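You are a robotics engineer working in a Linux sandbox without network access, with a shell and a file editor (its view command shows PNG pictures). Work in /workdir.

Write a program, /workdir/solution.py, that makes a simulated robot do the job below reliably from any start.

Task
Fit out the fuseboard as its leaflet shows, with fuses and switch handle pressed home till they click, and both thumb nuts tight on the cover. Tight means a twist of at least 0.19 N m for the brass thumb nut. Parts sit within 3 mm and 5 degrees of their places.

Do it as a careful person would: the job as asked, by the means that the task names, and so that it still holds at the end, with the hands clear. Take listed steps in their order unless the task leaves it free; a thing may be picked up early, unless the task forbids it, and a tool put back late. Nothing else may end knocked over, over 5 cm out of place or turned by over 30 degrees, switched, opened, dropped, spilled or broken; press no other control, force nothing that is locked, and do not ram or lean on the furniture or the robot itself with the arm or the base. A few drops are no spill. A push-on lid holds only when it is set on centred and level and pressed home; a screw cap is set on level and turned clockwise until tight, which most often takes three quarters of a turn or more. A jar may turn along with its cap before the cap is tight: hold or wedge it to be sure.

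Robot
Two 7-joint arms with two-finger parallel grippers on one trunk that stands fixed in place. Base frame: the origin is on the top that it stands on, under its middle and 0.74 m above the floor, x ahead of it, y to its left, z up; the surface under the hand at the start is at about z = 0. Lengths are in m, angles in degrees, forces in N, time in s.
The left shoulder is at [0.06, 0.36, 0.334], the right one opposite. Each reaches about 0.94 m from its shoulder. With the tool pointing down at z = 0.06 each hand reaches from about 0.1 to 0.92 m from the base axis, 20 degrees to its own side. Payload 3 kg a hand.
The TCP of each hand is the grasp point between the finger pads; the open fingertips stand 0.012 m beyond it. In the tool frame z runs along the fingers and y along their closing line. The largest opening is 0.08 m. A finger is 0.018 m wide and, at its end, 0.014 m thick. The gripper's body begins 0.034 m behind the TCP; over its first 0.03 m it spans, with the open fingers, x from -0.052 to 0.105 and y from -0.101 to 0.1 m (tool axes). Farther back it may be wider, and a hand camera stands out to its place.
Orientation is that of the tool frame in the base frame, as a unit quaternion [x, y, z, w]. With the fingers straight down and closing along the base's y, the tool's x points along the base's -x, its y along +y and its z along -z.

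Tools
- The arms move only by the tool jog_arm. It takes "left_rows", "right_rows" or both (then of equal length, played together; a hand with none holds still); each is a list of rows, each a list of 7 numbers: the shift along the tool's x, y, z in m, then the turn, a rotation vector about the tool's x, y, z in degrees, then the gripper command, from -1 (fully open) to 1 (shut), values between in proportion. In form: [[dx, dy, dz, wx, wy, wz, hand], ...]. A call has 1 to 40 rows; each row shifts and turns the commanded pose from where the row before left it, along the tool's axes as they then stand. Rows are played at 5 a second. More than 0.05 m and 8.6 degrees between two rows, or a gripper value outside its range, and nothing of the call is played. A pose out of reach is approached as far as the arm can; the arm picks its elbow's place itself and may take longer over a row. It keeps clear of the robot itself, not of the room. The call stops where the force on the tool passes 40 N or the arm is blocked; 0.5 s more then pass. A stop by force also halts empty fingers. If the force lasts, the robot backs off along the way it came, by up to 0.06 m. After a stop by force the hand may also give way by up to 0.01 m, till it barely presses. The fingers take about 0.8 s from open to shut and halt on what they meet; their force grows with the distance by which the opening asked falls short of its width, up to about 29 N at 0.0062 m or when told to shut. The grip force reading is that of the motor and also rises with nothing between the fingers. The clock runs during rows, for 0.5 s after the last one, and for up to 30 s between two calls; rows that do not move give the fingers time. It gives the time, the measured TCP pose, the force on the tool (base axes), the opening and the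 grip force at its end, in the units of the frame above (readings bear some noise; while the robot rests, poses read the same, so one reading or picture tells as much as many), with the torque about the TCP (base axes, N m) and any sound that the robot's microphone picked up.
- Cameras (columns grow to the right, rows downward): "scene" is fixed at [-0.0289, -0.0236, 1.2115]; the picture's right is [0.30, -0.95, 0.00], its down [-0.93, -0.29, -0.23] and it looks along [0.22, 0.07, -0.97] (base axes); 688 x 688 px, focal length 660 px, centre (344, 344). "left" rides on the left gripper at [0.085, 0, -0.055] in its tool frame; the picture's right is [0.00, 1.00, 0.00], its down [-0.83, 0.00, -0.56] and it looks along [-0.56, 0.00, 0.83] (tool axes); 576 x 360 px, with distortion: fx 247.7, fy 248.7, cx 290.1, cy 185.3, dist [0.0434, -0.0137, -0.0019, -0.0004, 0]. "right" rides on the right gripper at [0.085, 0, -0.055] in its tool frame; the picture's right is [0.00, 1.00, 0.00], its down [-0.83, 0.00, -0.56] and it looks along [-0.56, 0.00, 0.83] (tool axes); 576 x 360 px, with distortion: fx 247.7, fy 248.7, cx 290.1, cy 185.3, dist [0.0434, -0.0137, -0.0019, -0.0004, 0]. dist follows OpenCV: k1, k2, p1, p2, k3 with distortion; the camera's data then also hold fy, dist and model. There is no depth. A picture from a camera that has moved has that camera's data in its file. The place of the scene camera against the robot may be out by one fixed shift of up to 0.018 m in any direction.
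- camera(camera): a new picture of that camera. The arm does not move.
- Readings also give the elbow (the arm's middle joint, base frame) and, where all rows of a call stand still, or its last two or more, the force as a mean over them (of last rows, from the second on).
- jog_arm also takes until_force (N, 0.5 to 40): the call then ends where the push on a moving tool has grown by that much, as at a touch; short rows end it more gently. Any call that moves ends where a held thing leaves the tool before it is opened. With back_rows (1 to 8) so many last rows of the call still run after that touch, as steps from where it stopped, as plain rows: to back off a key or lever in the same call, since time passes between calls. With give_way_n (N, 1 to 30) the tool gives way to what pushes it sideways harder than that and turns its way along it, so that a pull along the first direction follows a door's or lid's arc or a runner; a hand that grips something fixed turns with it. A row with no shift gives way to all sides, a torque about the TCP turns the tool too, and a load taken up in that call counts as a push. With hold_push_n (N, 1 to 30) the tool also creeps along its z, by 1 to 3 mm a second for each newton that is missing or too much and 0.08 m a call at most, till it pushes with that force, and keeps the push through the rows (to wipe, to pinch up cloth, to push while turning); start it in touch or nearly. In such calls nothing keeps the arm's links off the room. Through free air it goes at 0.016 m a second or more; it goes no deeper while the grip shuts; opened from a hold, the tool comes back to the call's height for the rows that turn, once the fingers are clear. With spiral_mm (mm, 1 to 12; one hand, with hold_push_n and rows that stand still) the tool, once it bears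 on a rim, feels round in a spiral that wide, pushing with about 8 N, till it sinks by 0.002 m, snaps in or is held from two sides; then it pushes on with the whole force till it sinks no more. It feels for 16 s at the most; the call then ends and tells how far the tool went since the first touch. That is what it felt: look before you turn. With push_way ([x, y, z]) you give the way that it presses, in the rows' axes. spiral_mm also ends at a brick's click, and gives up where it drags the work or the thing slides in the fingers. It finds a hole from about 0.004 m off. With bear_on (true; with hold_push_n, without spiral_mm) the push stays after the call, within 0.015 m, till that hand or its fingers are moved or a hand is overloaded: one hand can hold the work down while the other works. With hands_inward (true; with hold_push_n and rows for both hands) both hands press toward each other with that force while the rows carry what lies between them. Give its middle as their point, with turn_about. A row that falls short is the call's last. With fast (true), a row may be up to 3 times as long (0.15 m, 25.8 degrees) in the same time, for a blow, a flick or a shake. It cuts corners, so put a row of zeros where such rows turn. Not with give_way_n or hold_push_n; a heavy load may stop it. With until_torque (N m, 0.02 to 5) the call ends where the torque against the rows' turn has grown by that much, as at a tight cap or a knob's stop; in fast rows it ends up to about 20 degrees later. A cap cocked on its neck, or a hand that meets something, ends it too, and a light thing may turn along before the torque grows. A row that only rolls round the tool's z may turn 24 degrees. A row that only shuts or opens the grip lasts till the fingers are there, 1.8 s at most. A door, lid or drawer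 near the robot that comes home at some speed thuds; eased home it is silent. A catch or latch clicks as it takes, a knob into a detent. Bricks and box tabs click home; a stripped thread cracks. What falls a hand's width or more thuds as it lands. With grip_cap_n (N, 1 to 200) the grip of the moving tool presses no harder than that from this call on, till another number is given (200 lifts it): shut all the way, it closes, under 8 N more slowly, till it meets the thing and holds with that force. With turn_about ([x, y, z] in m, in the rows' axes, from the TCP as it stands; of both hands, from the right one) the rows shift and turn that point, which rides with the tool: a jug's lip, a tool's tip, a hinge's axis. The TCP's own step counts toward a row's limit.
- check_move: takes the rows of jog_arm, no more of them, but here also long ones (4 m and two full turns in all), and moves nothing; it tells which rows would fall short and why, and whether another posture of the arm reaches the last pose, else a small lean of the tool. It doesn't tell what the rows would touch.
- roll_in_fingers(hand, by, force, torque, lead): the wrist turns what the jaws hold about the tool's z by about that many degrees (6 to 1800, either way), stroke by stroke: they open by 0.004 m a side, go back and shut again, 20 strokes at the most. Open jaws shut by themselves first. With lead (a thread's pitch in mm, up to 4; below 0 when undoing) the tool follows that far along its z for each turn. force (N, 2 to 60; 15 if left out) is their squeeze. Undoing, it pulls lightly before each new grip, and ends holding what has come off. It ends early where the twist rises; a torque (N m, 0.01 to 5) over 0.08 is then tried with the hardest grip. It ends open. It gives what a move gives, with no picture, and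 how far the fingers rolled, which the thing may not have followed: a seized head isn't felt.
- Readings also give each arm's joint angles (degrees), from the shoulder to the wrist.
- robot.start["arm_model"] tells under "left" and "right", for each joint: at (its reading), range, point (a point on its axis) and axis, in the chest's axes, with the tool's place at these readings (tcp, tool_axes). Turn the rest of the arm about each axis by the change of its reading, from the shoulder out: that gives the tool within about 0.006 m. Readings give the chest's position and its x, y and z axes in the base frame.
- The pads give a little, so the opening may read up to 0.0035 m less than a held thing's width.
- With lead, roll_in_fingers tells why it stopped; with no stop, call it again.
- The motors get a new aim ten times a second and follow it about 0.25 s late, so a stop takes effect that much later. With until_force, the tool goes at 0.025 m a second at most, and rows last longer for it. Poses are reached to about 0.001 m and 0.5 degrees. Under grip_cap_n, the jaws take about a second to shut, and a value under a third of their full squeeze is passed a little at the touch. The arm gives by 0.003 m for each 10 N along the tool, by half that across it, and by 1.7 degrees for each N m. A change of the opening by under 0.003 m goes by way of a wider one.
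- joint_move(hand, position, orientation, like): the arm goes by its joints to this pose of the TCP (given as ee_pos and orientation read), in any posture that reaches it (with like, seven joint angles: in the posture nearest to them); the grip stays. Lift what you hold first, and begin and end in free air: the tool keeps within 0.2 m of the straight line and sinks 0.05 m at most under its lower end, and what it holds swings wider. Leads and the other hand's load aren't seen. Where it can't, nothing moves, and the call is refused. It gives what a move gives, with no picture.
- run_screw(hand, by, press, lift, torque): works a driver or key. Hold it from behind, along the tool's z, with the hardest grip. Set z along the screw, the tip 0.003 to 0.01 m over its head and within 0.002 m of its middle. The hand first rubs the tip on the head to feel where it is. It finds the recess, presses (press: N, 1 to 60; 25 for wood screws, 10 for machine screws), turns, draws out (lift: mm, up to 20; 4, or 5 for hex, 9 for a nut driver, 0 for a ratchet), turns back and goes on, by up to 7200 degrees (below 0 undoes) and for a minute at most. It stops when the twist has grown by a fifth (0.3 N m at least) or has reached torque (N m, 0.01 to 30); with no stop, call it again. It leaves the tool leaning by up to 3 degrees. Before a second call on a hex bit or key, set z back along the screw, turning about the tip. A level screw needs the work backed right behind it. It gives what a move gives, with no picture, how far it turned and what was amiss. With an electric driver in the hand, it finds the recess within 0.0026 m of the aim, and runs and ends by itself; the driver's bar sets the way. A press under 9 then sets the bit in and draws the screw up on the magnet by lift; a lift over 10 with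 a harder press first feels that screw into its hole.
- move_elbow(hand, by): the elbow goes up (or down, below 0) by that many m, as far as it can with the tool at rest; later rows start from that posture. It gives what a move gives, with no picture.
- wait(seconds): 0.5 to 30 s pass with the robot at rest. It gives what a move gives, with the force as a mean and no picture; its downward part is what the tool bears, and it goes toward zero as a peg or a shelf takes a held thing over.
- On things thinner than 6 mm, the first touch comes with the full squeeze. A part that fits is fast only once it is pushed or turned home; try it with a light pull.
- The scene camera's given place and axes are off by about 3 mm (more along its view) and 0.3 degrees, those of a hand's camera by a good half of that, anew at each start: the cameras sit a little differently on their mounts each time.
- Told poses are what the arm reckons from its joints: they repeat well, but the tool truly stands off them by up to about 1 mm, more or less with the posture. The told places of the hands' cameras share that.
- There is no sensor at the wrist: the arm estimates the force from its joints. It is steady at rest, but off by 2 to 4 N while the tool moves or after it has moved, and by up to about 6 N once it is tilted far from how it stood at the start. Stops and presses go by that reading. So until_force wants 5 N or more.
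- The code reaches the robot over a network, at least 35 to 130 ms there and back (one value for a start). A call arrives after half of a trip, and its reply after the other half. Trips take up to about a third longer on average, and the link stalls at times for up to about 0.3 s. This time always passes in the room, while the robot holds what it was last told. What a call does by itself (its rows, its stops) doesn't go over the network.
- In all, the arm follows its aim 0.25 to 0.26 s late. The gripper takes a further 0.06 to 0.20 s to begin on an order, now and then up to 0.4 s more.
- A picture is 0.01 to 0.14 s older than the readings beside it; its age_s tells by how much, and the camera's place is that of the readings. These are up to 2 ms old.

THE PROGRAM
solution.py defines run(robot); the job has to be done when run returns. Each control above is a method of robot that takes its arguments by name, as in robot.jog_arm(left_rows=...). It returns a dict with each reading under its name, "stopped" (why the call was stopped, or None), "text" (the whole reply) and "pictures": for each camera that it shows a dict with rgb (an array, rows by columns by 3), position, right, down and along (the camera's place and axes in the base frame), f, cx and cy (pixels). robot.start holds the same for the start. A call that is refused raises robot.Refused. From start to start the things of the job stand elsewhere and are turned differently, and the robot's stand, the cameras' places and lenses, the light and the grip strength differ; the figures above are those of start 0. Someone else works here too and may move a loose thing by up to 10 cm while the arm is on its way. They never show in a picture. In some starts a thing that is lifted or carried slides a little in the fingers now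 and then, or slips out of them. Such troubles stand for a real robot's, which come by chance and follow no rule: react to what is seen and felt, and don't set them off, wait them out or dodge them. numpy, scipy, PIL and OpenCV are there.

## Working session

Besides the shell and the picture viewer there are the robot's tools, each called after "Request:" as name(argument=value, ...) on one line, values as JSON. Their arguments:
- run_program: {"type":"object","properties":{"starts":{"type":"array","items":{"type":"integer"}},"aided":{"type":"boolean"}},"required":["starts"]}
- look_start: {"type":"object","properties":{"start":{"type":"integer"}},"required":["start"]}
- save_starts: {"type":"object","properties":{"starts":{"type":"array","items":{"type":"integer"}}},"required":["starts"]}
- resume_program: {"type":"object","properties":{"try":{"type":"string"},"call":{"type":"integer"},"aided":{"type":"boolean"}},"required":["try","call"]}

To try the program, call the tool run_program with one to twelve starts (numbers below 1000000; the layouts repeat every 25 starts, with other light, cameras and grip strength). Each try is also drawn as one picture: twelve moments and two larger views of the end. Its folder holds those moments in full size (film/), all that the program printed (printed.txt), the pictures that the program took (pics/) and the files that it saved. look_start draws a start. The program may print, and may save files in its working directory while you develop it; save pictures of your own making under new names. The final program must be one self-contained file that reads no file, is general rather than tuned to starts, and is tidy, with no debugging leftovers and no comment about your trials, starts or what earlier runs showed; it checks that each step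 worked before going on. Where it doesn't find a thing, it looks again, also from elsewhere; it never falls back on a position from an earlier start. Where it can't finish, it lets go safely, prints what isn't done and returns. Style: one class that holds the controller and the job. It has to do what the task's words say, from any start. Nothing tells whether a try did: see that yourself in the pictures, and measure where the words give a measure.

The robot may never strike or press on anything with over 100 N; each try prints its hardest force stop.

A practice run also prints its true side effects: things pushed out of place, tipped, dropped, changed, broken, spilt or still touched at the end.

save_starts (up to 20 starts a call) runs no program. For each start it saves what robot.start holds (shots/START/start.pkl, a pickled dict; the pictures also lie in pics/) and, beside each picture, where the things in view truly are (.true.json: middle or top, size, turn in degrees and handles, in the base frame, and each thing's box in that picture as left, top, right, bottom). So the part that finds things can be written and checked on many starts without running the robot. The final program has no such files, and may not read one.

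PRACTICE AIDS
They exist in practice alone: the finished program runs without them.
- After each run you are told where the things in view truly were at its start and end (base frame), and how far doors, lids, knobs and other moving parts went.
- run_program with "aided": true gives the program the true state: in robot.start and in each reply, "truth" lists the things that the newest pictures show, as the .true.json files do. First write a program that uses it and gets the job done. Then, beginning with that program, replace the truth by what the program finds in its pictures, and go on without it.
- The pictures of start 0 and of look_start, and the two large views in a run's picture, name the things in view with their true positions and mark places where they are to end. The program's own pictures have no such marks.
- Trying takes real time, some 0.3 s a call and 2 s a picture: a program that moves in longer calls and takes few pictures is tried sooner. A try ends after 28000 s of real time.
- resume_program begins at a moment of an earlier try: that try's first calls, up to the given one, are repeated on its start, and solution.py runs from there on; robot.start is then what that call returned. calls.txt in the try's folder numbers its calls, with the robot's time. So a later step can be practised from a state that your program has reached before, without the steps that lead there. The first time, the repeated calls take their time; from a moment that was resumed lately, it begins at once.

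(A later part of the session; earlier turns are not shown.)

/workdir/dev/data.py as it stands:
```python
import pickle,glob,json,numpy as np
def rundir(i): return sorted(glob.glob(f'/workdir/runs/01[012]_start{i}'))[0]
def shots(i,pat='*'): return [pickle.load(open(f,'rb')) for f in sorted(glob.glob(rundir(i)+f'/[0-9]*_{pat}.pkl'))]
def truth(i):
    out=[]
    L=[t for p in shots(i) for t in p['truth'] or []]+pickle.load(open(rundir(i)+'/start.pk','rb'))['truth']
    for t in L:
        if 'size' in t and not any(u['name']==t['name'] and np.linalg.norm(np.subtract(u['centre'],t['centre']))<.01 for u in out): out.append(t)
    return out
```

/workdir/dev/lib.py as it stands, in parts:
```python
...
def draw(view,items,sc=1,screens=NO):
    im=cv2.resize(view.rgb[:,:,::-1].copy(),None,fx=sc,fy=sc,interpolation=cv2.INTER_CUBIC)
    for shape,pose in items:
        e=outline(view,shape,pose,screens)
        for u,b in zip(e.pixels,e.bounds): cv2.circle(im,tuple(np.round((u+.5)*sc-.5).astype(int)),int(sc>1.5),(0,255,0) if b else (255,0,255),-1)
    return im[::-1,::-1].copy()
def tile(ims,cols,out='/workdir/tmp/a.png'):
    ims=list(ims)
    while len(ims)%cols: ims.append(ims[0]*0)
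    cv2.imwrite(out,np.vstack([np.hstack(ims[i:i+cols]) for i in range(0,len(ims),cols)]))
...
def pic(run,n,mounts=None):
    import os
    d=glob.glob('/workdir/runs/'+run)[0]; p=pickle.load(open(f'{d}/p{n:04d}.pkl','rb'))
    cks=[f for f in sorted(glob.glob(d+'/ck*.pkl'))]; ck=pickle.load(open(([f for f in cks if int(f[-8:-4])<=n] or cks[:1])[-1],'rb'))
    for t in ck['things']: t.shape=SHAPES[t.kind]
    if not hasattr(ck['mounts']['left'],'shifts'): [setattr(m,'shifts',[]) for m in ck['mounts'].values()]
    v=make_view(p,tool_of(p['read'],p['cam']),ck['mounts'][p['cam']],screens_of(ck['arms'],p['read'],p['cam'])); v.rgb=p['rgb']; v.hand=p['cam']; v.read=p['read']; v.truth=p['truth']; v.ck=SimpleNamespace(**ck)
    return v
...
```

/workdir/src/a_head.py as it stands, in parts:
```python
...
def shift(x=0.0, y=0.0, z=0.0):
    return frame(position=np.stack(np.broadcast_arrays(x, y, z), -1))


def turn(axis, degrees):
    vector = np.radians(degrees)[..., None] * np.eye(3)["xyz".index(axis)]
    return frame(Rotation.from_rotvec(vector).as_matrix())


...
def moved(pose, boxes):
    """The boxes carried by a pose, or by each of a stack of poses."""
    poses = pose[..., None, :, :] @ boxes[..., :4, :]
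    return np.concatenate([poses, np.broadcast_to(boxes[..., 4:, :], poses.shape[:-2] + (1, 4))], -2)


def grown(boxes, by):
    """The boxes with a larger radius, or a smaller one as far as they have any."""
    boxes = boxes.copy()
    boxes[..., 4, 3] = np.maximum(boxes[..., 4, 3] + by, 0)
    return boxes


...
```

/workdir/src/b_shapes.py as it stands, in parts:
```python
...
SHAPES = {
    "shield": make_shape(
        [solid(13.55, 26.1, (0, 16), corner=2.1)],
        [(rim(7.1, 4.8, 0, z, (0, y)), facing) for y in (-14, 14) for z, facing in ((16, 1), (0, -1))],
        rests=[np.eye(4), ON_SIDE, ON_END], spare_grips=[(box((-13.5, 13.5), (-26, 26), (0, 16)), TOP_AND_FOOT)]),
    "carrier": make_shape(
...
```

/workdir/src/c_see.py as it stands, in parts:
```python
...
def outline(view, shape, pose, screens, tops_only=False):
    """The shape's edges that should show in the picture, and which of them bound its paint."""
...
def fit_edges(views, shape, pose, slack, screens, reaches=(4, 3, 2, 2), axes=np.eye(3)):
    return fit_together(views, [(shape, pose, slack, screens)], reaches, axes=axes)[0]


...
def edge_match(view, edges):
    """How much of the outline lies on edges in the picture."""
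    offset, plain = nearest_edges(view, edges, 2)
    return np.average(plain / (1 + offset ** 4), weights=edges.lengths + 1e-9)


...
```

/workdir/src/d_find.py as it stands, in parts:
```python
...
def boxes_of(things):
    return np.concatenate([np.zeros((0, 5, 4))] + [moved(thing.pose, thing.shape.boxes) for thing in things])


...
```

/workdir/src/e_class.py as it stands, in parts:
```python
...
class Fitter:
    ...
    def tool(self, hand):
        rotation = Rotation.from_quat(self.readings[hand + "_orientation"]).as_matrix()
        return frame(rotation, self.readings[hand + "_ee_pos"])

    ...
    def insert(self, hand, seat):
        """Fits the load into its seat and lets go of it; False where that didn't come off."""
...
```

```bash
cd /workdir; cat build.py dev/tail.py dev/sum.py dev/lib.py tmp/ed.py; ls dev tmp
```

```text
"""build.py [dev [extra.py] [ckNNNN.pkl]]"""
import sys,glob,base64,zlib,re
s=''.join(open(f).read() for f in sorted(glob.glob('/workdir/src/*.py')))
if len(sys.argv)>1:
    s+=open('/workdir/dev/tail.py').read()
    for a in sys.argv[2:]:
        if a.endswith('.py'): s+='\n'+open(a).read()
        else: s+='\nBLOB=%r\nBLOB_N=%d\n'%(base64.b64encode(zlib.compress(open(a,'rb').read())),int(re.search(r'ck(\d+)',a)[1]))
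compile(s,'s','exec'); open('/workdir/solution.py','w').write(s); print(len(s.splitlines()),'lines')


# ================================================================ DEV ONLY
import os, pickle, time, traceback, functools, base64, zlib
np.set_printoptions(precision=4, suppress=True, linewidth=200)
_LOG = open("log.txt", "w")
_S = SimpleNamespace(n=0, depth=0, last=None, truth=None)
def L(*a):
    print("  " * _S.depth + " ".join(str(x) for x in a), file=_LOG, flush=True)
def P(pose):
    if pose is None: return "None"
    return "(%.1f %.1f %.1f y%.1f l%.1f)" % (*pose[:3, 3] * 1e3, heading(pose), lean(pose))
def show(v):
    if isinstance(v, np.ndarray) and v.shape == (4, 4): return P(v)
    if isinstance(v, np.ndarray): return str(v.round(3)) if v.size < 8 else "arr%s" % (v.shape,)
    if isinstance(v, SimpleNamespace):
        if hasattr(v, "kind"): return "<%s %s %s %.2f>" % (v.paint, v.kind, P(v.pose), v.score)
        if hasattr(v, "pick"): return "<plan %s c%.1f pick%s hold%s open %.1f to%s>" % (v.hand + ("" if v.direct else "DETOUR"), v.cost, P(v.pick.pose), P(v.hold), v.opening * 1e3, P(v.target))
        if hasattr(v, "hover"): return "<way %s>" % P(v.pose)
        return "<ns>"
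    if isinstance(v, (list, tuple)): return "[%s]" % (", ".join(map(show, v)) if len(v) < 4 else len(v))
    if isinstance(v, float): return "%.4g" % v
    return str(v)
class Logged:
    def __init__(s, robot):
        s._r = robot; s.start = robot.start; s.Refused = robot.Refused; _S.last = robot.start
    def __getattr__(s, name):
        def call(**k):
            try: r = getattr(s._r, name)(**k)
            except s.Refused as e:
                L("REFUSED", name, str(e)[:200], np.round(k.get("like", 0))); raise
            _S.n += 1
            if name == "camera":
                h = k["camera"]; d = dict(r["pictures"][h]); d["cam"] = h; d["truth"] = _S.truth = r.get("truth")
                d["read"] = {a: b for a, b in _S.last.items() if a not in ("pictures", "truth")}
                pickle.dump(d, open("p%04d.pkl" % _S.n, "wb")); L("#%d" % _S.n, "camera", h)
            elif name == "check_move":
                if "every row" not in r["text"]: L("#%d" % _S.n, "check", r["text"][:200].replace("\n", " "))
            else:
                _S.last = r
                h = k.get("hand") or ("left" if "left_rows" in k else "right")
                pose = frame(Rotation.from_quat(r[h + "_orientation"]).as_matrix(), r[h + "_ee_pos"])
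                L("#%d" % _S.n, "t%.0f" % r["clock"], name[:5], h[0], len(k.get(h + "_rows", [])) or "", "uf%s" % k["until_force"] if "until_force" in k else "", P(pose),
                  "F", r[h + "_wrist_force"], "Tz", r[h + "_wrist_torque"][2], "w%.1f" % (r[h + "_width"] * 1e3), *([np.round(r[h + "_joint angles"]).astype(int).tolist(), "off%.0f" % abs(np.subtract(r[h + "_joint angles"], k["like"])).max()] if "like" in k else []), *(["STOP", r["stopped"][:110]] if r["stopped"] else []), *(["HEARD", r["heard"]] if r.get("heard") else []))
            return r
        return call
def _trace(name, after=None):
    fn = getattr(Fitter, name)
    @functools.wraps(fn)
    def wrapped(self, *a, **k):
        L(">", name, *map(show, a)); _S.depth += 1; t = time.process_time()
        try: r = fn(self, *a, **k)
        finally: _S.depth -= 1
        L("<", name, show(r), "%.1fs" % (time.process_time() - t) if time.process_time() - t > 1 else "", after(self, r, *a) if after else "")
        return r
    setattr(Fitter, name, wrapped)
def truth_err(thing, pose):
    c = centre_of(thing, pose)
    ts = [t for t in _S.truth or [] if "size" in t and thing.kind in t["name"]]
    if not ts: return ""
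    t = min(ts, key=lambda t: np.linalg.norm(c - t["centre"]))
    return "TRUE err %s yaw %s tilt %s z %s" % (((c - t["centre"]) * 1e3).round(1), t.get("yaw"), t.get("tilt"), t.get("foot_top_z"))
def _things(self, r, *a):
    for t in self.things: L("   ", show(t), "seated" * (t.seat is not None))
    for h in HANDS: L("    mount", h, self.mounts[h].error[:3, 3] * 1e3, Rotation.from_matrix(self.mounts[h].error[:3, :3]).as_rotvec(degrees=True))
    return ""
def _load(self, r, hand):
    t = self.loads[hand]
    return "hold %s score %.2f %s" % (P(t.hold), t.score, truth_err(t, self.tool(hand) @ t.hold))
for _n, _a in dict(survey=_things, plan_next_move=None, feel_for_seat=None, twist_on_nut=None, way_to=None, fetch=None, set_down=None, put_aside=None, press_home=None, insert=None,
                   is_seated=lambda s, r, h, t, f: show(t) + truth_err(t, s.board.pose @ f), measure_load=_load,
                   measure_board=lambda s, r, v: "score %.2f" % s.board.score, find_board_again=None, install=None, tighten=None, reach_for_nut=None, stand_clear=None).items():
    if hasattr(Fitter, _n): _trace(_n, _a)
_observe = Fitter.observe
def observe(self, views, *a, **k):
    before = [(t.pose, t.score) for t in self.things]; t0 = time.process_time()
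    r = _observe(self, views, *a, **k)
    for t, (p, sc) in zip(self.things, before):
        if t.pose is not p:
            L("  obs", show(t), "" if p is None or t.pose is None else "moved %.1f %.1f" % (apart(p, t.pose) * 1e3, angle(p, t.pose)), "NEW" * (p is None), "LOST" * (t.pose is None))
    if time.process_time() - t0 > 1.5: L("  observe took %.1f" % (time.process_time() - t0))
    return r
Fitter.observe = observe
_look_round = Fitter.look_round
def look_round(self, *a):
    L("LOOKROUND"); return _look_round(self, *a)
Fitter.look_round = look_round
_travel = Fitter.travel
def travel(self, hand, goal):
    r = _travel(self, hand, goal)
    if not r: L("TRAVEL FAILED", hand, np.degrees(goal).round(0), "from", np.degrees(self.posture(hand)).round(0))
    return r
Fitter.travel = travel
def dump_state(self):
    d = {k: v for k, v in self.__dict__.items() if k not in ("robot", "readings", "memo")}
    shapes = [t.shape for t in self.things]
    for t in self.things: t.shape = None
    pickle.dump(d, open("ck%04d.pkl" % _S.n, "wb"))
    for t, s in zip(self.things, shapes): t.shape = s
    L("CHECKPOINT", _S.n)
for _n in ("install", "tighten"):
    def _ck(fn):
        def wrapped(self, *a, **k):
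            dump_state(self); return fn(self, *a, **k)
        return wrapped
    if hasattr(Fitter, _n): setattr(Fitter, _n, _ck(getattr(Fitter, _n)))
def restore(robot, blob, n):
    f = Fitter.__new__(Fitter); f.__dict__.update(pickle.loads(zlib.decompress(base64.b64decode(blob))))
    f.robot, f.readings, f.memo = robot, robot.start, {}; _S.n = n
    for t in f.things: t.shape = SHAPES[t.kind]
    return f
_run = run
def run(robot):
    robot = Logged(robot); L(os.getcwd())
    try:
        if "experiment" in globals(): experiment(robot)
        elif "BLOB" in globals():
            f = restore(robot, BLOB, BLOB_N); f.carry_on(); f.stand_clear()
        else: _run(robot)
    except Exception:
        L(traceback.format_exc()); print(traceback.format_exc()[-700:])
    print("calls", _S.n, "clock", _S.last["clock"], "cpu %.0f" % time.process_time())
"""sum.py RUN [from to]: condensed log"""
import sys,re,glob
d=glob.glob('/workdir/runs/'+sys.argv[1]+'*')[0] if '_' not in sys.argv[1] else '/workdir/runs/'+sys.argv[1]
n=t=0; lo,hi=(int(sys.argv[2]),int(sys.argv[3])) if len(sys.argv)>3 else (0,10**9); full=len(sys.argv)>4
cur=''; 
for l in open(d+'/log.txt'):
    s=l.strip(); m=re.match(r'#(\d+)(?: t(\d+))?',s)
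    if m: n=int(m[1]); t=int(m[2] or t)
    if not lo<=n<=hi: continue
    if full:
        if not s.startswith(('> measure','> plan','> way_to')) and 'camera' not in s: print(s[:int(sys.argv[4])].replace('jog_a ','').replace(', ',' '))
        continue
    if s.startswith('> install'): print(cur); cur='#%d t%d %s:'%(n,t,s[10:])
    elif s.startswith('> tighten'): cur+=' TIGHTEN'
    elif s.startswith('< plan_next_move <') : m=re.search(r'plan (\w)\w+ (c\S+) pick\((\S+) (\S+) \S+ \S+ l([\d.]+)',s); cur+=' %s%.0f'%(m[1],180-float(m[5]))+'DETOUR'*('DETOUR' in s)
    elif s.startswith('> feel_for'): cur+=' sp'
    elif s.startswith('< twist_on'): cur+=' T'+s.split()[2][:4]
    elif s.startswith('< reach_for_nut'): cur+=' '+s.split()[2][1]+s.split(']')[0].split()[-1]
    elif s.startswith('< tighten False'): cur+=' NOTTIGHT'
    elif s.startswith('< measure_load'): cur+=' h'+re.search(r'score (\S+)',s)[1][1:]
    elif s.startswith('< measure_board'): cur+=' b'+re.search(r'score (\S+)',s)[1][1:]
    elif s.startswith('< is_seated'): cur+=' s'+re.search(r' (-?\d\.\d\d)>',s)[1][1:]+('' if 'True' in s[:20] else ' NOTSEATED#%d'%n)
    elif s.startswith('<') and re.match(r'< \w+ (False|None)',s) and s.split()[1] not in('put_aside','search','tighten','stand_clear','find_board_again','feel_for_seat'): cur+=' %s-FAIL#%d'%(s.split()[1],n)
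    elif s.startswith(('> search','> put_aside','> find_board','> set_down')): cur+=' %s#%d'%(s.split()[1].upper(),n)
    elif s.startswith('REFUSED'): cur+='~'
    elif s.startswith('LOOKROUND'): cur+=' LOOKROUND#%d'%n
    elif s.startswith('TRAVEL'): cur+=' NOTRAVEL#%d'%n
    elif 'HEARD' in s: cur+=' <%s>'%s.split('HEARD')[1].strip()[:30]
    elif 'STOP' in s and 'uf' not in s and 'it sank' not in s: cur+=' STOP#%d(%s)'%(n,s.split('STOP')[1][:40])
    elif 'LOST' in s and t>100: cur+=' LOST#%d(%s)'%(n,' '.join(s.split()[1:3])[1:])
    elif 'NEW' in s and t>100: cur+=' NEW#%d(%s)'%(n,' '.join(s.split()[1:3])[1:])
    elif s.startswith('#') and ' check ' in s: cur+=' CHECK#%d'%n
    elif s.startswith('Traceback'): cur+=' TRACEBACK'
if not full: print(cur); print('#%d t%d'%(n,t))
import sys,glob,time,pickle,numpy as np,cv2
sys.path.insert(0,'/workdir/dev')
from data import *
np.set_printoptions(precision=3,suppress=True,linewidth=170)
for _f in sorted(glob.glob('/workdir/src/[a-d]_*.py')): exec(compile(open(_f).read(),_f,'exec'))
def tool_of(r,h): return frame(Rotation.from_quat(r[h+'_orientation']).as_matrix(),r[h+'_ee_pos'])
def arms_of(st): return {h:arm_chain(st['arm_model'][h],np.array(st['chest position'])) for h in HANDS}
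def new_mounts(): return {h:SimpleNamespace(shifts=[],error=np.eye(4),table=np.full(3,135.)) for h in HANDS}
def screens_of(arms,r,h):
    o=HANDS[h=='left']
    return np.concatenate([moved(tool_of(r,h),hand_boxes(r[h+'_width'])[:4]),moved(tool_of(r,o),hand_boxes(r[o+'_width'])),MAST]+[np.concatenate([arms[k].base,link_boxes(arms[k],np.radians(r[k+"_joint angles"])[None])[0][:5 if k==h else 7]]) for k in HANDS])
def views_of(i,pat='survey',mounts=None):
    arms=arms_of(pickle.load(open(rundir(i)+'/start.pk','rb'))); mounts=mounts or new_mounts()
    out=[]
    extra=[]
    if pat=='survey':
        st=pickle.load(open(f'/workdir/shots/{i}/start.pkl','rb')); extra=[dict(st['pictures'][h],cam=h,read=st) for h in HANDS]
    for p in shots(i,pat)+extra:
        v=make_view(p,tool_of(p['read'],p['cam']),mounts[p['cam']],screens_of(arms,p['read'],p['cam'])); v.rgb=p['rgb']; v.hand=p['cam']; v.read=p['read']; out.append(v)
    return out,mounts
NO=np.zeros((0,5,4))
def draw(view,items,sc=1,screens=NO):
    im=cv2.resize(view.rgb[:,:,::-1].copy(),None,fx=sc,fy=sc,interpolation=cv2.INTER_CUBIC)
    for shape,pose in items:
        e=outline(view,shape,pose,screens)
        for u,b in zip(e.pixels,e.bounds): cv2.circle(im,tuple(np.round((u+.5)*sc-.5).astype(int)),int(sc>1.5),(0,255,0) if b else (255,0,255),-1)
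    return im[::-1,::-1].copy()
def tile(ims,cols,out='/workdir/tmp/a.png'):
    ims=list(ims)
    while len(ims)%cols: ims.append(ims[0]*0)
    cv2.imwrite(out,np.vstack([np.hstack(ims[i:i+cols]) for i in range(0,len(ims),cols)]))
def mk(kind,paint=None,pose=None): return SimpleNamespace(kind=kind,paint=paint,shape=SHAPES[kind],pose=pose,score=0)
ORDER=['red','blue','white','green','white','yellow']
def kit(): return [mk('shield',c) for c in ORDER]+[mk('carrier',c) for c in ORDER]+[mk('handle','orange'),mk('nut','brass'),mk('nut','brass')]
def bigs(i,V):
    import os
    f=f'/workdir/tmp/big{i}.pkl'
    if not os.path.exists(f):
        pickle.dump({k:fit_edges(V,SHAPES[k],sweep(V,k)[1],[10,10,.01,.01,.01,4],NO,(6,5,4,3,2)) for k in PATCHES},open(f,'wb'))
    return [mk(k,None,p) for k,p in pickle.load(open(f,'rb')).items()]
def tname(t):
    w=t['name'].split(); return (w[-1],{'handle':'orange'}.get(w[-1],w[0]))
def pic(run,n,mounts=None):
    import os
    d=glob.glob('/workdir/runs/'+run)[0]; p=pickle.load(open(f'{d}/p{n:04d}.pkl','rb'))
    cks=[f for f in sorted(glob.glob(d+'/ck*.pkl'))]; ck=pickle.load(open(([f for f in cks if int(f[-8:-4])<=n] or cks[:1])[-1],'rb'))
    for t in ck['things']: t.shape=SHAPES[t.kind]
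    if not hasattr(ck['mounts']['left'],'shifts'): [setattr(m,'shifts',[]) for m in ck['mounts'].values()]
    v=make_view(p,tool_of(p['read'],p['cam']),ck['mounts'][p['cam']],screens_of(ck['arms'],p['read'],p['cam'])); v.rgb=p['rgb']; v.hand=p['cam']; v.read=p['read']; v.truth=p['truth']; v.ck=SimpleNamespace(**ck)
    return v
import re
def held_cases(run,most=2):
    "(picture number, kind, paint, planned hold, index of the measure since the pick)"
    out=[]; k=0; lines=open(glob.glob('/workdir/runs/'+run)[0]+'/log.txt').read().split('\n')
    for i,l in enumerate(lines):
        m=re.search(r'> fetch <(\w+) (\w+) .*hold\((\S+) (\S+) (\S+) y(\S+) l([\d.]+)\)',l)
        if m:
            paint,kind=m[1],m[2]; x,y,z,yw,ln=map(float,m.groups()[2:]); k=0
            c=[shift(x*MM,y*MM,z*MM)@turn('y',s*ln)@turn('z',a) for s in(1,-1) for a in(0,90,180,270)]
            c=[h for h in c if abs((heading(h)-yw+180)%360-180)<10]; hold=min(c,key=lambda h:np.linalg.norm(np.cross(unit(h[:3,3]),h[:3,2])))
        if '> measure_load' in l:
            if k<most: out.append((int(re.search(r'#(\d+)',lines[i+1])[1]),kind,paint,hold,k))
            k+=1
    return out
def sub(f,a,b,n=1):
    f='/workdir/src/'+f if '/' not in f else f
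    s=open(f).read(); assert s.count(a)>=1,(f,a[:70]); open(f,'w').write(s.replace(a,b) if n==0 else s.replace(a,b,n))
def method(name,new,f='/workdir/src/e_class.py',ind='    '):
    "replace a def (up to the next def/comment at the same level)"
    import re
    s=open(f).read(); m=re.search(r'^%sdef %s\(.*?(?=^%s(def |# ----)|^(def|class) |^# ----|^[A-Z]|\Z)'%(ind,name,ind),s,re.S|re.M); assert m,name
    old=m.group(0); tail=old[len(old.rstrip('\n')):]
    open(f,'w').write(s[:m.start()]+(new.strip('\n')+tail if new.strip() else '')+s[m.end():])
def func(name,new,f): method(name,new,'/workdir/src/'+f,'')
dev:
base.py
data.py
e1.py
e2.py
e3.py
e4.py
e5.py
e6.py
geo.py
kin0.py
lib.py
measure.py
sum.py
tail.py
x_arm.py
x_fun.py
x_like.py
x_mast.py
x_nut.py
x_roll.py
x_self.py

tmp:
M.pkl
a.png
b.png
ba.py
big0.pkl
big1.pkl
big10.pkl
big11.pkl
big12.pkl
big13.pkl
big14.pkl
big15.pkl
big16.pkl
big17.pkl
big18.pkl
big19.pkl
big2.pkl
big20.pkl
big21.pkl
big22.pkl
big23.pkl
big24.pkl
big3.pkl
big4.pkl
big5.pkl
big6.pkl
big7.pkl
big8.pkl
big9.pkl
c.png
col.py
crops.py
e20.py
e21.py
e22.py
e23.py
ed.py
fake.py
h.png
lay.png
leaf.py
m0.png
m1.png
m1.py
m2.png
m2.py
m3.png
m3.py
m4.png
mm.py
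mont.py
n.png
o1.py
o1.txt
o2.py
o2.txt
offL.npy
ov.py
pa.txt
pb.txt
pk.py
pole.py
qb.pkl
qb2.pkl
reach.py
s.png
src_bak1
src_bak2
t1.py
t2.py
t3.py
t4.py
t5.py
t6.py
t7.py
tr.py
tr2.py
u1.py
u2.py
u3.py
u4.py
v.png
v1.py
v2.py
v3.py
v4.py
v5.py
v6.py
w1.py
w2.py
w3.py
w4.py
w5.py
w6.py
world0.pkl
world1.pkl
world10.pkl
world11.pkl
world12.pkl
world13.pkl
world14.pkl
world15.pkl
world16.pkl
world17.pkl
world18.pkl
world19.pkl
world2.pkl
world20.pkl
world21.pkl
world22.pkl
world23.pkl
world24.pkl
world3.pkl
world4.pkl
world5.pkl
world6.pkl
world7.pkl
world8.pkl
world9.pkl
```

```bash
cd /workdir; export OMP_NUM_THREADS=1 OPENBLAS_NUM_THREADS=1; cat tmp/w6.py; python tmp/w6.py; cat tmp/t3.py; cat tmp/t6.py; cat tmp/fake.py
```

```text
import sys; sys.path.insert(0,'dev')
from lib import *
run='021_start1'; L=open(f'runs/{run}/log.txt').read().split('\n'); n=0
for l in L:
    m=re.match(r'\s*#(\d+) camera',l)
    if m: n=int(m[1])
    if '< measure_board' in l and n>462:
        v=pic(run,n); T=[t for t in v.ck.things if t.pose is not None]; B=v.ck.board; s='%d:'%n
        load=[t for t in v.ck.things if t.kind=='nut'][0]
        for cover in (0,1):
            sc=boxes_of([t for t in T if t is not B and (cover or t.kind!='cover')])
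            p=fit_edges([v],B.shape,B.pose,[1.5,1.5,1,.15,.15,.4],sc,(5,4,3,2,2)); a=agreement([v],B,p,sc)
            wrong=[]
            for d in ((.015,0),(0,.015),(-.03,.02),(0,-.032),(.05,.05)):
                q=fit_edges([v],B.shape,shift(*d)@B.pose,[1.5,1.5,1,.15,.15,.4],sc,(5,4,3,2,2)); wrong.append(agreement([v],B,q,sc)[0])
            s+='  | %.2f share %.2f wrong %.2f %s'%(a[0],a[1]**.5,max(wrong),((p-B.pose)[:3,3]*1e3).round(1))
        if n==615:
            nut=mk('nut','brass'); s+=' nut %.2f'%agreement([v],nut,B.pose@shift(.08,0,.1143),NO)[0]
        print(s)
476:  | 0.39 share 0.52 wrong 0.36 [ 2.  -0.1  5.8]  | 0.39 share 0.52 wrong 0.36 [ 2.  -0.1  5.8]
478:  | 0.44 share 0.48 wrong 0.41 [-0.1 -0.8 -1.8]  | 0.44 share 0.48 wrong 0.41 [-0.1 -0.8 -1.8]
484:  | 0.64 share 0.44 wrong 0.62 [ 0.5 -0.6 -0.3]  | 0.64 share 0.44 wrong 0.62 [ 0.5 -0.6 -0.3]
516:  | 0.36 share 0.28 wrong 0.20 [-0.9  0.6 -0.5]  | 0.00 share 0.00 wrong 0.23 [-0.8  0.5  0.2]
518:  | 0.43 share 0.24 wrong 0.23 [-0.9  0.4 -1.3]  | 0.00 share 0.00 wrong 0.27 [-0.4  0.   0.6]
524:  | 0.37 share 0.27 wrong 0.24 [-0.8  0.3 -1. ]  | 0.00 share 0.00 wrong 0.19 [-0.5  0.   0. ]
533:  | 0.62 share 0.22 wrong 0.39 [ 1.7 -0.2 -0.2]  | 0.00 share 0.00 wrong 0.06 [ 1.5  0.3 -0.6]
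607:  | 0.39 share 0.23 wrong 0.19 [0.2 1.3 0.1]  | 0.00 share 0.00 wrong 0.06 [0.3 1.8 0.9]
609:  | 0.32 share 0.20 wrong 0.15 [ 0.3  0.8 -1. ]  | 0.00 share 0.00 wrong 0.00 [ 0.6  0.8 -1.4]
615:  | 0.39 share 0.21 wrong 0.18 [ 0.1  1.  -0.1]  | 0.00 share 0.00 wrong 0.00 [0.4 1.7 0.9] nut 0.50
642:  | 0.44 share 0.60 wrong 0.32 [-1.3  1.1 -0.9]  | 0.46 share 0.46 wrong 0.37 [-1.3  1.  -1.1]
644:  | 0.42 share 0.52 wrong 0.34 [-1.4  1.1 -1.2]  | 0.43 share 0.45 wrong 0.37 [-1.4  1.1 -1.2]
650:  | 0.44 share 0.57 wrong 0.35 [-1.1  0.9 -0.7]  | 0.50 share 0.45 wrong 0.40 [-1.1  0.9 -0.8]
656:  | 0.45 share 0.31 wrong 0.31 [ 0.9 -0.5 -0.5]  | 0.00 share 0.00 wrong 0.31 [ 0.9  0.2 -0.2]
import sys; sys.path.insert(0,'dev')
from lib import *
for i in map(int,sys.argv[1:]):
    t=time.time(); V,M=views_of(i); T=truth(i); B=bigs(i,V); W=kit()
    B[0].pose=fit_edges(V,SHAPES['board'],B[0].pose,[10,10,.01,.01,.01,4],NO,(3,3,2,2),mount_slack=np.array([1.5,1.5,1.5,.3,.3,.3]))
    t=time.time(); C=find_parts(V,W,B); s='%2d %.0fs n=%d '%(i,time.time()-t,len(C)); errs=[]
    for w in W:
        if w.pose is None: s+=' MISSING %s %s'%(w.paint,w.kind); continue
        tr=[x for x in T if tname(x)==(w.kind,w.paint)]
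        d=[np.linalg.norm(centre_of(w)-x['centre']) for x in tr]; k=int(np.argmin(d)) if d else 0
        if not d or (d[k]>.006 and w.kind=='nut' and len(tr)<2): s+=' (%s %.2f ?)'%(w.kind,w.score); continue
        if d[k]>.005 or abs(lean(w.pose)-tr[k]['tilt'])>10: s+=' BAD %s %s d=%.0f lean %.0f/%.0f sc %.2f;'%(w.paint,w.kind,d[k]*1000,lean(w.pose),tr[k]['tilt'],w.score)
        errs.append(d[k]*1000)
    false=[c[0] for c in C if min(np.linalg.norm(centre_of(c[1],c[2])-centre_of(w)) for w in W if w.pose is not None)>.025]
    s+=' err %.1f/%.1f low '%(np.median(errs),max(errs))+' '.join('%s-%s %.2f'%(w.paint,w.kind,w.score) for w in sorted(W,key=lambda w:w.score)[:2])+' false %.2f'%max(false+[0])
    pickle.dump([(w.kind,w.paint,w.pose) for w in B+W],open(f'tmp/world{i}.pkl','wb'))
    print(s,flush=True)
import sys; sys.path.insert(0,'dev')
from lib import *
exec(open('src/e_class.py').read())
def world(i):
    st=pickle.load(open(f'shots/{i}/start.pkl','rb')); f=Fitter(SimpleNamespace(start=st)); f.unseen=NOTHING
    for k,p,pose in pickle.load(open(f'tmp/world{i}.pkl','rb')):
        t=[t for t in f.things if t.kind==k][0] if k in PATCHES else f.add(k,p); t.pose=pose
    if i==13: [t for t in f.things if t.kind=='carrier' and lean(t.pose)>170][0].pose=shift(.056,.197)@turn('z',[t for t in truth(13) if abs(t['centre'][0]-.056)<.002][0]['yaw'])
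    f.readings=dict(st)
    f.table=ConvexHull(np.vstack([apply(t.pose,t.shape.corners)[:,:2] for t in f.known()]))
    for h in HANDS: f.readings[h+'_joint angles']=np.degrees(f.parked[h])
    return f
def steps():
    return [(k,c,shift(x*MM,0,SEATS[k][0]*MM)) for k in('shield','carrier') for c,x in zip(ORDER,WAYS)]+[('handle','orange',shift(.13,0,.0705)),('cover','brown',shift(-.03,0,.0585))]+[('nut','brass',shift(x*MM,0,.1143)) for x in STUDS]
def descr(d):
    sk=angle(d.pick.pose@d.hold,d.thing.pose)
    return '%s%.0f'%(d.hand[0],180-lean(d.pick.pose))+('' if d.direct else '>%.0f w%.0f'%(180-lean(d.target@inverse(d.hold)),d.width*1e3))+(' skew%.0f'%sk)*int(sk>1)+('!%.0f'%d.cost)*int(d.cost>3.5)+(' q5=%.0f'%np.degrees(d.pick.posture[4]))*int(abs(d.pick.posture[4])>1.5)
if __name__=='__main__':
  for i in map(int,sys.argv[1:]):
    f=world(i); s='%2d'%i; t0=time.time(); worst=0
    for k,c,seat in steps():
        ts=sorted([t for t in f.things if t.kind==k and t.paint==c and t.seat is None],key=lambda t:lean(t.pose)>20)
        for n in range(4):
            t1=time.time(); d=f.plan_next_move(ts,seat); worst=max(worst,time.time()-t1); t=d.thing if d else ts[0]
            if d is None: s+=' [%s %s (%.2f,%.2f) lean %.0f FAIL]'%(c,k,*t.pose[:2,3],lean(t.pose)); break
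            for h in HANDS: f.readings[h+'_joint angles']=np.degrees(d.pick.posture if h==d.hand else f.parked[h])
            if d.direct: s+=' '+descr(d); break
            s+=' [%s %s (%.2f,%.2f) l%.0f: %s to (%.2f,%.2f) l%.0f]'%(c[0],k[:2],*t.pose[:2,3],lean(t.pose),descr(d),*d.target[:2,3],lean(d.target)); t.pose=d.target
        t.seat=seat; t.pose=f.board.pose@seat
    print(s,'%.0fs/%.0f'%(time.time()-t0,worst),flush=True)
# dry run of the survey with a kinematic stand-in for the robot
import pickle,sys,os,json,numpy as np
src=open('/workdir/solution.py').read(); G={}; exec(src,G)
class R:
    class Refused(Exception): pass
    def __init__(s,i):
        s.start=pickle.load(open(f'/workdir/shots/{i}/start.pkl','rb')); d=json.load(open(f'/workdir/shots/{i}/pics/000_scene.true.json')); s.start['truth']=[v for v in d.values() if isinstance(v,list) and v and isinstance(v[0],dict)][0]; s.r=dict(s.start)
    def jog_arm(s,**k): return s.r
    def joint_move(s,hand,position,orientation,like):
        s.r=dict(s.r); s.r[hand+'_ee_pos']=position; s.r[hand+'_orientation']=orientation; s.r[hand+'_joint angles']=like; s.r['stopped']=None; return s.r
    def camera(s,camera): return dict(pictures={camera:{}},truth=[])
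os.makedirs('/tmp/dry',exist_ok=True); os.chdir('/tmp/dry')
for i in map(int,sys.argv[1:]): print('--',i); G['run'](R(i))
```

```bash
cd /workdir; python dev/sum.py 021_start1; python dev/sum.py 021_start1 462 500 170
```

```text
#36 t80 shield red -110: l20~ NOTRAVEL#38 fetch-FAIL#38 r10 h.72 b.69 h.89 b.69 b.63 s.88
#63 t150 shield blue -78: l0DETOUR LOST#72(white carrier) SET_DOWN#77 h.85 h.87 l0 h.75 b.55 h.79 b.52 b.53 s.87
#111 t221 shield white -46: r0 h.81 b.72 h.87 b.67 b.66 s.98
#136 t257 shield green -14: l0 h.69 b.68 h.76 b.65 b.56 s.87
#162 t294 shield white 18: l0DETOUR SET_DOWN#173 h.83 h.86 l0 h.75 b.66 h.83 b.54 b.53 s.96
#207 t353 shield yellow 50: l0 h.74 b.62 h.80 b.55 b.54 s.83
#230 t380 carrier red -110: r0 NEW#237(white carrier) h.49 b.76 h.50 b.78 sp <snap> b.73 s.56
#257 t426 carrier blue -78: r0 h.75 b.76 h.76 b.79 sp <snap> b.76 s.60
#284 t461 carrier white -46: r0 h.88 b.78 h.90 b.78 sp <snap> b.76 s.60
#309 t499 carrier green -14: l0 h.61 b.66 h.59 b.68 sp <snap> b.61 s.63
#335 t538 carrier white 18: r0 h.40 b.72 h.37 b.70 sp <snap> b.71 s.66
#363 t582 carrier yellow 50: r10DETOUR~ NOTRAVEL#365 fetch-FAIL#365 r20DETOUR SET_DOWN#377 h.48 h.48 r33DETOUR SET_DOWN#400 h.78 h.70 l0 h.41 b.61 h.57 b.72 sp <snap> b.55 s.75
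#439 t701 handle orange 130: l0 h.67 b.56 h.73 b.49 <snap> b.51 s.89
#462 t726 cover brown -30: l0 h.16 b.39 h.13 b.44 b.64 s.74
#485 t754 nut brass -140: l0~ NOTRAVEL#487 fetch-FAIL#487 l0~ NOTRAVEL#489 fetch-FAIL#489 l0~ NOTRAVEL#491 fetch-FAIL#491 l0~ NOTRAVEL#493 fetch-FAIL#493 l0~ NOTRAVEL#495 fetch-FAIL#495 l0~ NOTRAVEL#497 fetch-FAIL#497 l10~ NOTRAVEL#499 fetch-FAIL#499 l10~ NOTRAVEL#501 fetch-FAIL#501 l10 h.63 b.36 h.75 b.41 b.37 s.76 TIGHTEN r108 b.62 T0.26
#571 t973 nut brass 80: l10~ NOTRAVEL#576 fetch-FAIL#576 l10~ NOTRAVEL#577 fetch-FAIL#577 l10~ NOTRAVEL#578 fetch-FAIL#578 l10~ NOTRAVEL#579 fetch-FAIL#579 l10~ NOTRAVEL#580 fetch-FAIL#580 l10~ NOTRAVEL#581 fetch-FAIL#581 l10~ NOTRAVEL#582 fetch-FAIL#582 l10~ NOTRAVEL#583 fetch-FAIL#583 l10~ NOTRAVEL#584 fetch-FAIL#584 l10~ NOTRAVEL#585 fetch-FAIL#585 l10~ NOTRAVEL#586 fetch-FAIL#586 l10~ NOTRAVEL#587 fetch-FAIL#587 l10~ NOTRAVEL#588 fetch-FAIL#588 l10~ NOTRAVEL#589 fetch-FAIL#589 l10~ NOTRAVEL#590 fetch-FAIL#590 l20~ NOTRAVEL#591 fetch-FAIL#591 l20~ NOTRAVEL#592 fetch-FAIL#592 l20~ NOTRAVEL#593 fetch-FAIL#593 l20 h.85 b.39 h.87 b.32 b.40 s.00 NOTSEATED#615 insert-FAIL#616 SEARCH#616 NEW#625(brass nut) l0 h.65 b.44 h.63 b.42 b.44 s.27 TIGHTEN l108 b.45 T0.3
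#688 t1315
#462 t726 l 3  (284.5 -127.4 185.4 y89.9 l179.9) F [-1.0 -3.2 2.2] Tz -0.04 w27.5
< insert True
< install <orange handle (284.0 -129.7 70.5 y-90.1 l0.0) 0.89>
CHECKPOINT 462
> install cover brown -30
< plan_next_move <plan left c1.1 pick(449.0 97.5 65.9 y68.7 l180.0) hold(-0.0 0.0 66.5 y-0.0 l180.0) open 23.0 to(284.2 30.3 58.5 y89.9 l0.0)>
> fetch <brown cover (449.1 97.5 -0.6 y68.7 l0.0) 0.66> <plan left c1.1 pick(449.0 97.5 65.9 y68.7 l180.0) hold(-0.0 0.0 66.5 y-0.0 l180.0) open 23.0 to(284.2 30.3 58.5 y
#463 t728 l 1  (284.5 -127.7 185.3 y89.9 l179.9) F [-0.6 -3.0 2.9] Tz -0.02 w22.4
#464 t731 joint l   (449.5 98.2 206.0 y68.7 l180.0) F [-2.3 -2.1 1.3] Tz -0.06 w22.4
obs <brown cover (448.5 95.6 -0.6 y68.7 l0.0) 0.57> moved 2.0 0.0
#467 t733 l 4  (448.7 95.6 105.6 y68.7 l179.8) F [-1.6 -3.1 2.2] Tz -0.12 w22.4
obs <brown cover (448.6 95.5 -0.4 y68.7 l0.1) 0.50> moved 0.3 0.0
#469 t735 l 8 uf9 (449.0 95.5 65.6 y68.8 l179.8) F [-2.8 -2.4 2.8] Tz 0.03 w22.4
#470 t736 l 1  (448.9 95.6 65.6 y68.8 l179.9) F [-2.9 -2.3 2.9] Tz 0.08 w11.6
#472 t737 l 2  (448.7 95.6 85.7 y68.8 l179.8) F [-1.8 -2.4 -0.9] Tz -0.11 w11.6
#473 t739 l 5  (448.8 97.5 206.2 y68.7 l180.0) F [-1.4 -2.0 0.7] Tz -0.09 w11.6
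< fetch True
> insert left (-30.0 0.0 58.5 y0.0 l0.0)
#474 t742 joint l   (284.7 30.9 223.7 y89.6 l179.8) F [-1.5 -1.2 0.3] Tz -0.06 w11.6
< way_to <way (284.0 30.9 124.9 y89.9 l179.9)>
< measure_load <ns>  hold (-0.5 0.3 66.4 y-0.0 l179.9) score 0.16 TRUE err [-0.  -1.8 -1.2] yaw -90.0 tilt 0 z [0.158 0.223]
< measure_board (286.1 0.2 5.8 y-90.2 l0.1)  score 0.39
#477 t744 l 3  (286.3 30.4 199.8 y89.6 l179.8) F [-2.7 -1.2 0.3] Tz 0.01 w11.6
< measure_load <ns>  hold (-0.5 0.3 66.4 y-0.0 l179.9) score 0.13 TRUE err [ 0.6 -2.3 -1.1] yaw -90.0 tilt 0 z [0.134 0.2]
< measure_board (284.1 -0.5 -1.8 y-90.3 l0.1)  score 0.44
#479 t745 l 1  (284.6 31.0 185.9 y89.6 l179.9) F [-2.1 -3.0 0.3] Tz -0.29 w11.6
> press_home left (284.3 30.2 123.0 y89.7 l179.7) False
#480 t750 l 22 uf7 (284.6 30.2 123.5 y89.6 l179.8) F [-1.5 -1.2 1.1] Tz 0.12 w11.6 STOP stopped in row 22 (left hand): the force on the tool changed by as much as
< press_home True
#481 t751 l 1  (284.5 30.2 123.5 y89.6 l179.9) F [-2.2 -1.3 1.3] Tz 0.1 w11.6
#482 t752 l 1  (284.5 30.2 123.4 y89.6 l179.9) F [-2.6 -1.7 2.4] Tz 0.1 w23.8
#483 t753 l 3  (284.5 30.5 168.6 y89.6 l179.9) F [-1.5 -3.2 1.4] Tz -0.05 w23.8
> is_seated left <brown cover None 0.13> (-30.0 0.0 58.5 y180.0 l0.0)
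< measure_board (284.6 -0.3 -0.3 y-90.1 l0.1)  score 0.64
< is_seated True  <brown cover (284.2 29.5 58.5 y89.7 l0.0) 0.74>TRUE err [-0.8 -1.5 -0. ] yaw -90.0 tilt 0 z [0.058 0.123]
#485 t754 l 3  (283.9 30.9 223.7 y90.2 l179.6) F [-0.2 -0.9 0.9] Tz -0.19 w23.8
< insert True
< install <brown cover (284.2 29.5 58.5 y89.7 l0.0) 0.74> 1.4s
CHECKPOINT 485
> install nut brass -140
< plan_next_move <plan left c1.4 pick(217.5 -240.5 16.8 y30.0 l180.0) hold(-0.0 -0.0 16.5 y30.0 l180.0) open 35.8 to(284.7 139.5 114.3 y89.7 l0.0)> 2.8s
> fetch <brass nut (217.5 -240.5 0.3 y0.0 l0.0) 0.84> <plan left c1.4 pick(217.5 -240.5 16.8 y30.0 l180.0) hold(-0.0 -0.0 16.5 y30.0 l180.0) open 35.8 to(284.7 139.5 114.
#486 t762 joint r   (147.3 -885.4 290.1 y144.6 l179.7) F [1.6 -0.9 -0.9] Tz -0.05 w52.4
#487 t763 l 1  (283.9 30.8 223.4 y90.2 l179.6) F [-0.4 -0.8 1.2] Tz -0.13 w35.7
REFUSED joint_move it found no way there; nothing moved
TRAVEL FAILED left [ 75.  22.  -0. 111.   0.  47. -75.] from [ 54. -16.   2. 154.   1.  42. -35.]
< fetch False
< plan_next_move <plan left c1.4 pick(217.5 -240.5 16.8 y45.0 l180.0) hold(-0.0 -0.0 16.5 y45.0 l180.0) open 35.8 to(284.7 139.5 114.3 y59.7 l0.0)> 2.4s
> fetch <brass nut (217.5 -240.5 0.3 y0.0 l0.0) 0.84> <plan left c1.4 pick(217.5 -240.5 16.8 y45.0 l180.0) hold(-0.0 -0.0 16.5 y45.0 l180.0) open 35.8 to(284.7 139.5 114.
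#488 t770 joint r   (147.3 -885.4 290.1 y144.6 l179.7) F [1.3 -1.0 -0.8] Tz -0.04 w52.4
#489 t770 l 1  (283.9 30.8 223.5 y90.2 l179.6) F [-0.7 -0.8 1.3] Tz -0.11 w35.7
REFUSED joint_move it found no way there; nothing moved
TRAVEL FAILED left [ 73.  22.   3. 111.  -1.  47. -59.] from [ 54. -16.   2. 154.   1.  42. -35.]
< fetch False
< plan_next_move <plan left c1.4 pick(217.5 -240.5 16.8 y90.0 l180.0) hold(0.0 -0.0 16.5 y90.0 l180.0) open 35.8 to(284.7 139.5 114.3 y29.7 l0.0)> 2.6s
> fetch <brass nut (217.5 -240.5 0.3 y0.0 l0.0) 0.84> <plan left c1.4 pick(217.5 -240.5 16.8 y90.0 l180.0) hold(0.0 -0.0 16.5 y90.0 l180.0) open 35.8 to(284.7 139.5 114.3
#490 t777 joint r   (147.3 -885.4 290.1 y144.6 l179.8) F [1.1 -0.8 -0.4] Tz -0.04 w52.4
#491 t777 l 1  (283.9 30.8 223.4 y90.2 l179.6) F [-0.7 -0.8 1.4] Tz -0.21 w35.7
REFUSED joint_move it found no way there; nothing moved
TRAVEL FAILED left [ 75.  22.  -0. 111.   0.  47. -15.] from [ 54. -16.   2. 154.   1.  42. -35.]
< fetch False
< plan_next_move <plan left c1.5 pick(217.5 -240.5 16.8 y15.0 l180.0) hold(-0.0 -0.0 16.5 y15.0 l180.0) open 35.8 to(284.7 139.5 114.3 y89.7 l0.0)> 2.6s
> fetch <brass nut (217.5 -240.5 0.3 y0.0 l0.0) 0.84> <plan left c1.5 pick(217.5 -240.5 16.8 y15.0 l180.0) hold(-0.0 -0.0 16.5 y15.0 l180.0) open 35.8 to(284.7 139.5 114.
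#492 t784 joint r   (147.3 -885.4 290.1 y144.6 l179.8) F [1.0 0.0 -0.7] Tz -0.01 w52.4
#493 t785 l 1  (283.9 30.8 223.5 y90.2 l179.6) F [-1.0 -0.6 1.4] Tz -0.13 w35.7
REFUSED joint_move it found no way there; nothing moved
TRAVEL FAILED left [ 73.  22.   3. 111.  -1.  47. -89.] from [ 54. -16.   2. 154.   1.  42. -35.]
< fetch False
< plan_next_move <plan left c1.6 pick(217.5 -240.5 16.8 y-90.0 l180.0) hold(-0.0 0.0 16.5 y-90.0 l180.0) open 35.8 to(284.7 139.5 114.3 y-150.3 l0.0)> 3.3s
> fetch <brass nut (217.5 -240.5 0.3 y0.0 l0.0) 0.84> <plan left c1.6 pick(217.5 -240.5 16.8 y-90.0 l180.0) hold(-0.0 0.0 16.5 y-90.0 l180.0) open 35.8 to(284.7 139.5 114
#494 t792 joint r   (147.3 -885.4 290.1 y144.6 l179.8) F [0.9 -0.3 -0.6] Tz 0.03 w52.4
#495 t793 l 1  (283.9 30.8 223.4 y90.2 l179.6) F [-1.3 -0.6 2.2] Tz -0.08 w35.7
REFUSED joint_move it found no way there; nothing moved
TRAVEL FAILED left [  75.   22.   -0.  111.    0.   47. -195.] from [ 54. -16.   2. 154.   1.  42. -35.]
< fetch False
< plan_next_move <plan left c1.7 pick(217.5 -240.5 16.8 y-105.0 l180.0) hold(0.0 0.0 16.5 y-105.0 l180.0) open 35.8 to(284.7 139.5 114.3 y-150.3 l0.0)> 3.1s
> fetch <brass nut (217.5 -240.5 0.3 y0.0 l0.0) 0.84> <plan left c1.7 pick(217.5 -240.5 16.8 y-105.0 l180.0) hold(0.0 0.0 16.5 y-105.0 l180.0) open 35.8 to(284.7 139.5 11
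#496 t800 joint r   (147.3 -885.4 290.1 y144.6 l179.8) F [1.1 -0.7 -0.3] Tz 0.15 w52.4
#497 t800 l 1  (283.9 30.8 223.4 y90.2 l179.6) F [-0.7 -0.2 1.8] Tz -0.06 w35.7
REFUSED joint_move it found no way there; nothing moved
TRAVEL FAILED left [  40.   28.   38.  110.  -22.   50. -195.] from [ 54. -16.   2. 154.   1.  42. -35.]
< fetch False
< plan_next_move <plan left c1.7 pick(218.7 -239.8 18.7 y30.0 l170.0) hold(-4.6 0.0 17.9 y30.4 l170.0) open 35.8 to(284.7 139.5 114.3 y119.7 l0.0)> 3.4s
> fetch <brass nut (217.5 -240.5 0.3 y0.0 l0.0) 0.84> <plan left c1.7 pick(218.7 -239.8 18.7 y30.0 l170.0) hold(-4.6 0.0 17.9 y30.4 l170.0) open 35.8 to(284.7 139.5 114.3
#498 t808 joint r   (147.3 -885.4 290.1 y144.6 l179.8) F [1.1 -0.1 -0.3] Tz 0.18 w52.4
#499 t808 l 1  (283.9 30.8 223.5 y90.2 l179.6) F [-1.3 -0.1 1.6] Tz -0.08 w35.7
REFUSED joint_move it found no way there; nothing moved
TRAVEL FAILED left [ 80.  24.  -2. 107. -11.  52. -65.] from [ 54. -16.   2. 154.   1.  42. -35.]
< fetch False
< plan_next_move <plan left c1.7 pick(218.5 -239.5 18.7 y45.0 l170.0) hold(-4.6 -0.0 17.9 y45.4 l170.0) open 35.8 to(284.7 139.5 114.3 y119.7 l0.0)> 3.5s
> fetch <brass nut (217.5 -240.5 0.3 y0.0 l0.0) 0.84> <plan left c1.7 pick(218.5 -239.5 18.7 y45.0 l170.0) hold(-4.6 -0.0 17.9 y45.4 l170.0) open 35.8 to(284.7 139.5 114.
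#500 t816 joint r   (147.3 -885.4 290.1 y144.6 l179.8) F [0.8 -0.1 0.1] Tz 0.18 w52.4
```

```bash
cd /workdir; export OMP_NUM_THREADS=1 OPENBLAS_NUM_THREADS=1; cat > tmp/w7.py <<'E'
import sys; sys.path.insert(0,'dev')
from lib import *
run='021_start1'; ims=[]
for n in (476,478,516,533,607,609):
    v=pic(run,n); T=[t for t in v.ck.things if t.pose is not None]; B=v.ck.board; s='%d:'%n
    hold=shift(-.0005,.0003,.0664)@turn('y',180.)
    for cover in (0,1):
        sc=boxes_of([t for t in T if t is not B and t.kind!='cover'])
        if cover and n<480: sc=np.concatenate([sc,grown(moved(v.tool@hold,SHAPES['cover'].boxes),.003)])
        if cover and n>480: sc=np.concatenate([sc,boxes_of([v.ck.cover])])
        def score(p):
            e=outline(v,B.shape,p,sc); return edge_match(v,e),e.share,e.lengths.sum()
        p=fit_edges([v],B.shape,B.pose,[1.5,1.5,1,.15,.15,.4],sc,(5,4,3,2,2)); a=score(p)
        wrong=[]
        for d in ((.015,0),(0,.015),(-.03,.02),(0,-.032),(.05,.05)):
            q=fit_edges([v],B.shape,shift(*d)@B.pose,[1.5,1.5,1,.15,.15,.4],sc,(5,4,3,2,2)); wrong.append(score(q)[0])
        s+='  | %.2f share %.2f %.0fpx wrong %s %s'%(*a,np.round(wrong,2),((p-B.pose)[:3,3]*1e3).round(1))
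    ims.append(draw(v,[(B.shape,p)],1,sc))
    print(s)
tile(ims,2)
E
python tmp/w7.py
```

```text
Traceback (most recent call last):
  File "/workdir/tmp/w7.py", line 13, in <module>
    p=fit_edges([v],B.shape,B.pose,[1.5,1.5,1,.15,.15,.4],sc,(5,4,3,2,2)); a=score(p)
                                                                             ~~~~~^^^
  File "/workdir/tmp/w7.py", line 12, in score
    e=outline(v,B.shape,p,sc); return edge_match(v,e),e.share,e.lengths.sum()
                                      ~~~~~~~~~~^^^^^
  File "/workdir/src/c_see.py", line 207, in edge_match
    return np.average(plain / (1 + offset ** 4), weights=edges.lengths + 1e-9)
           ~~~~~~~~~~^^^^^^^^^^^^^^^^^^^^^^^^^^^^^^^^^^^^^^^^^^^^^^^^^^^^^^^^^
ZeroDivisionError: Weights sum to zero, can't be normalized
```

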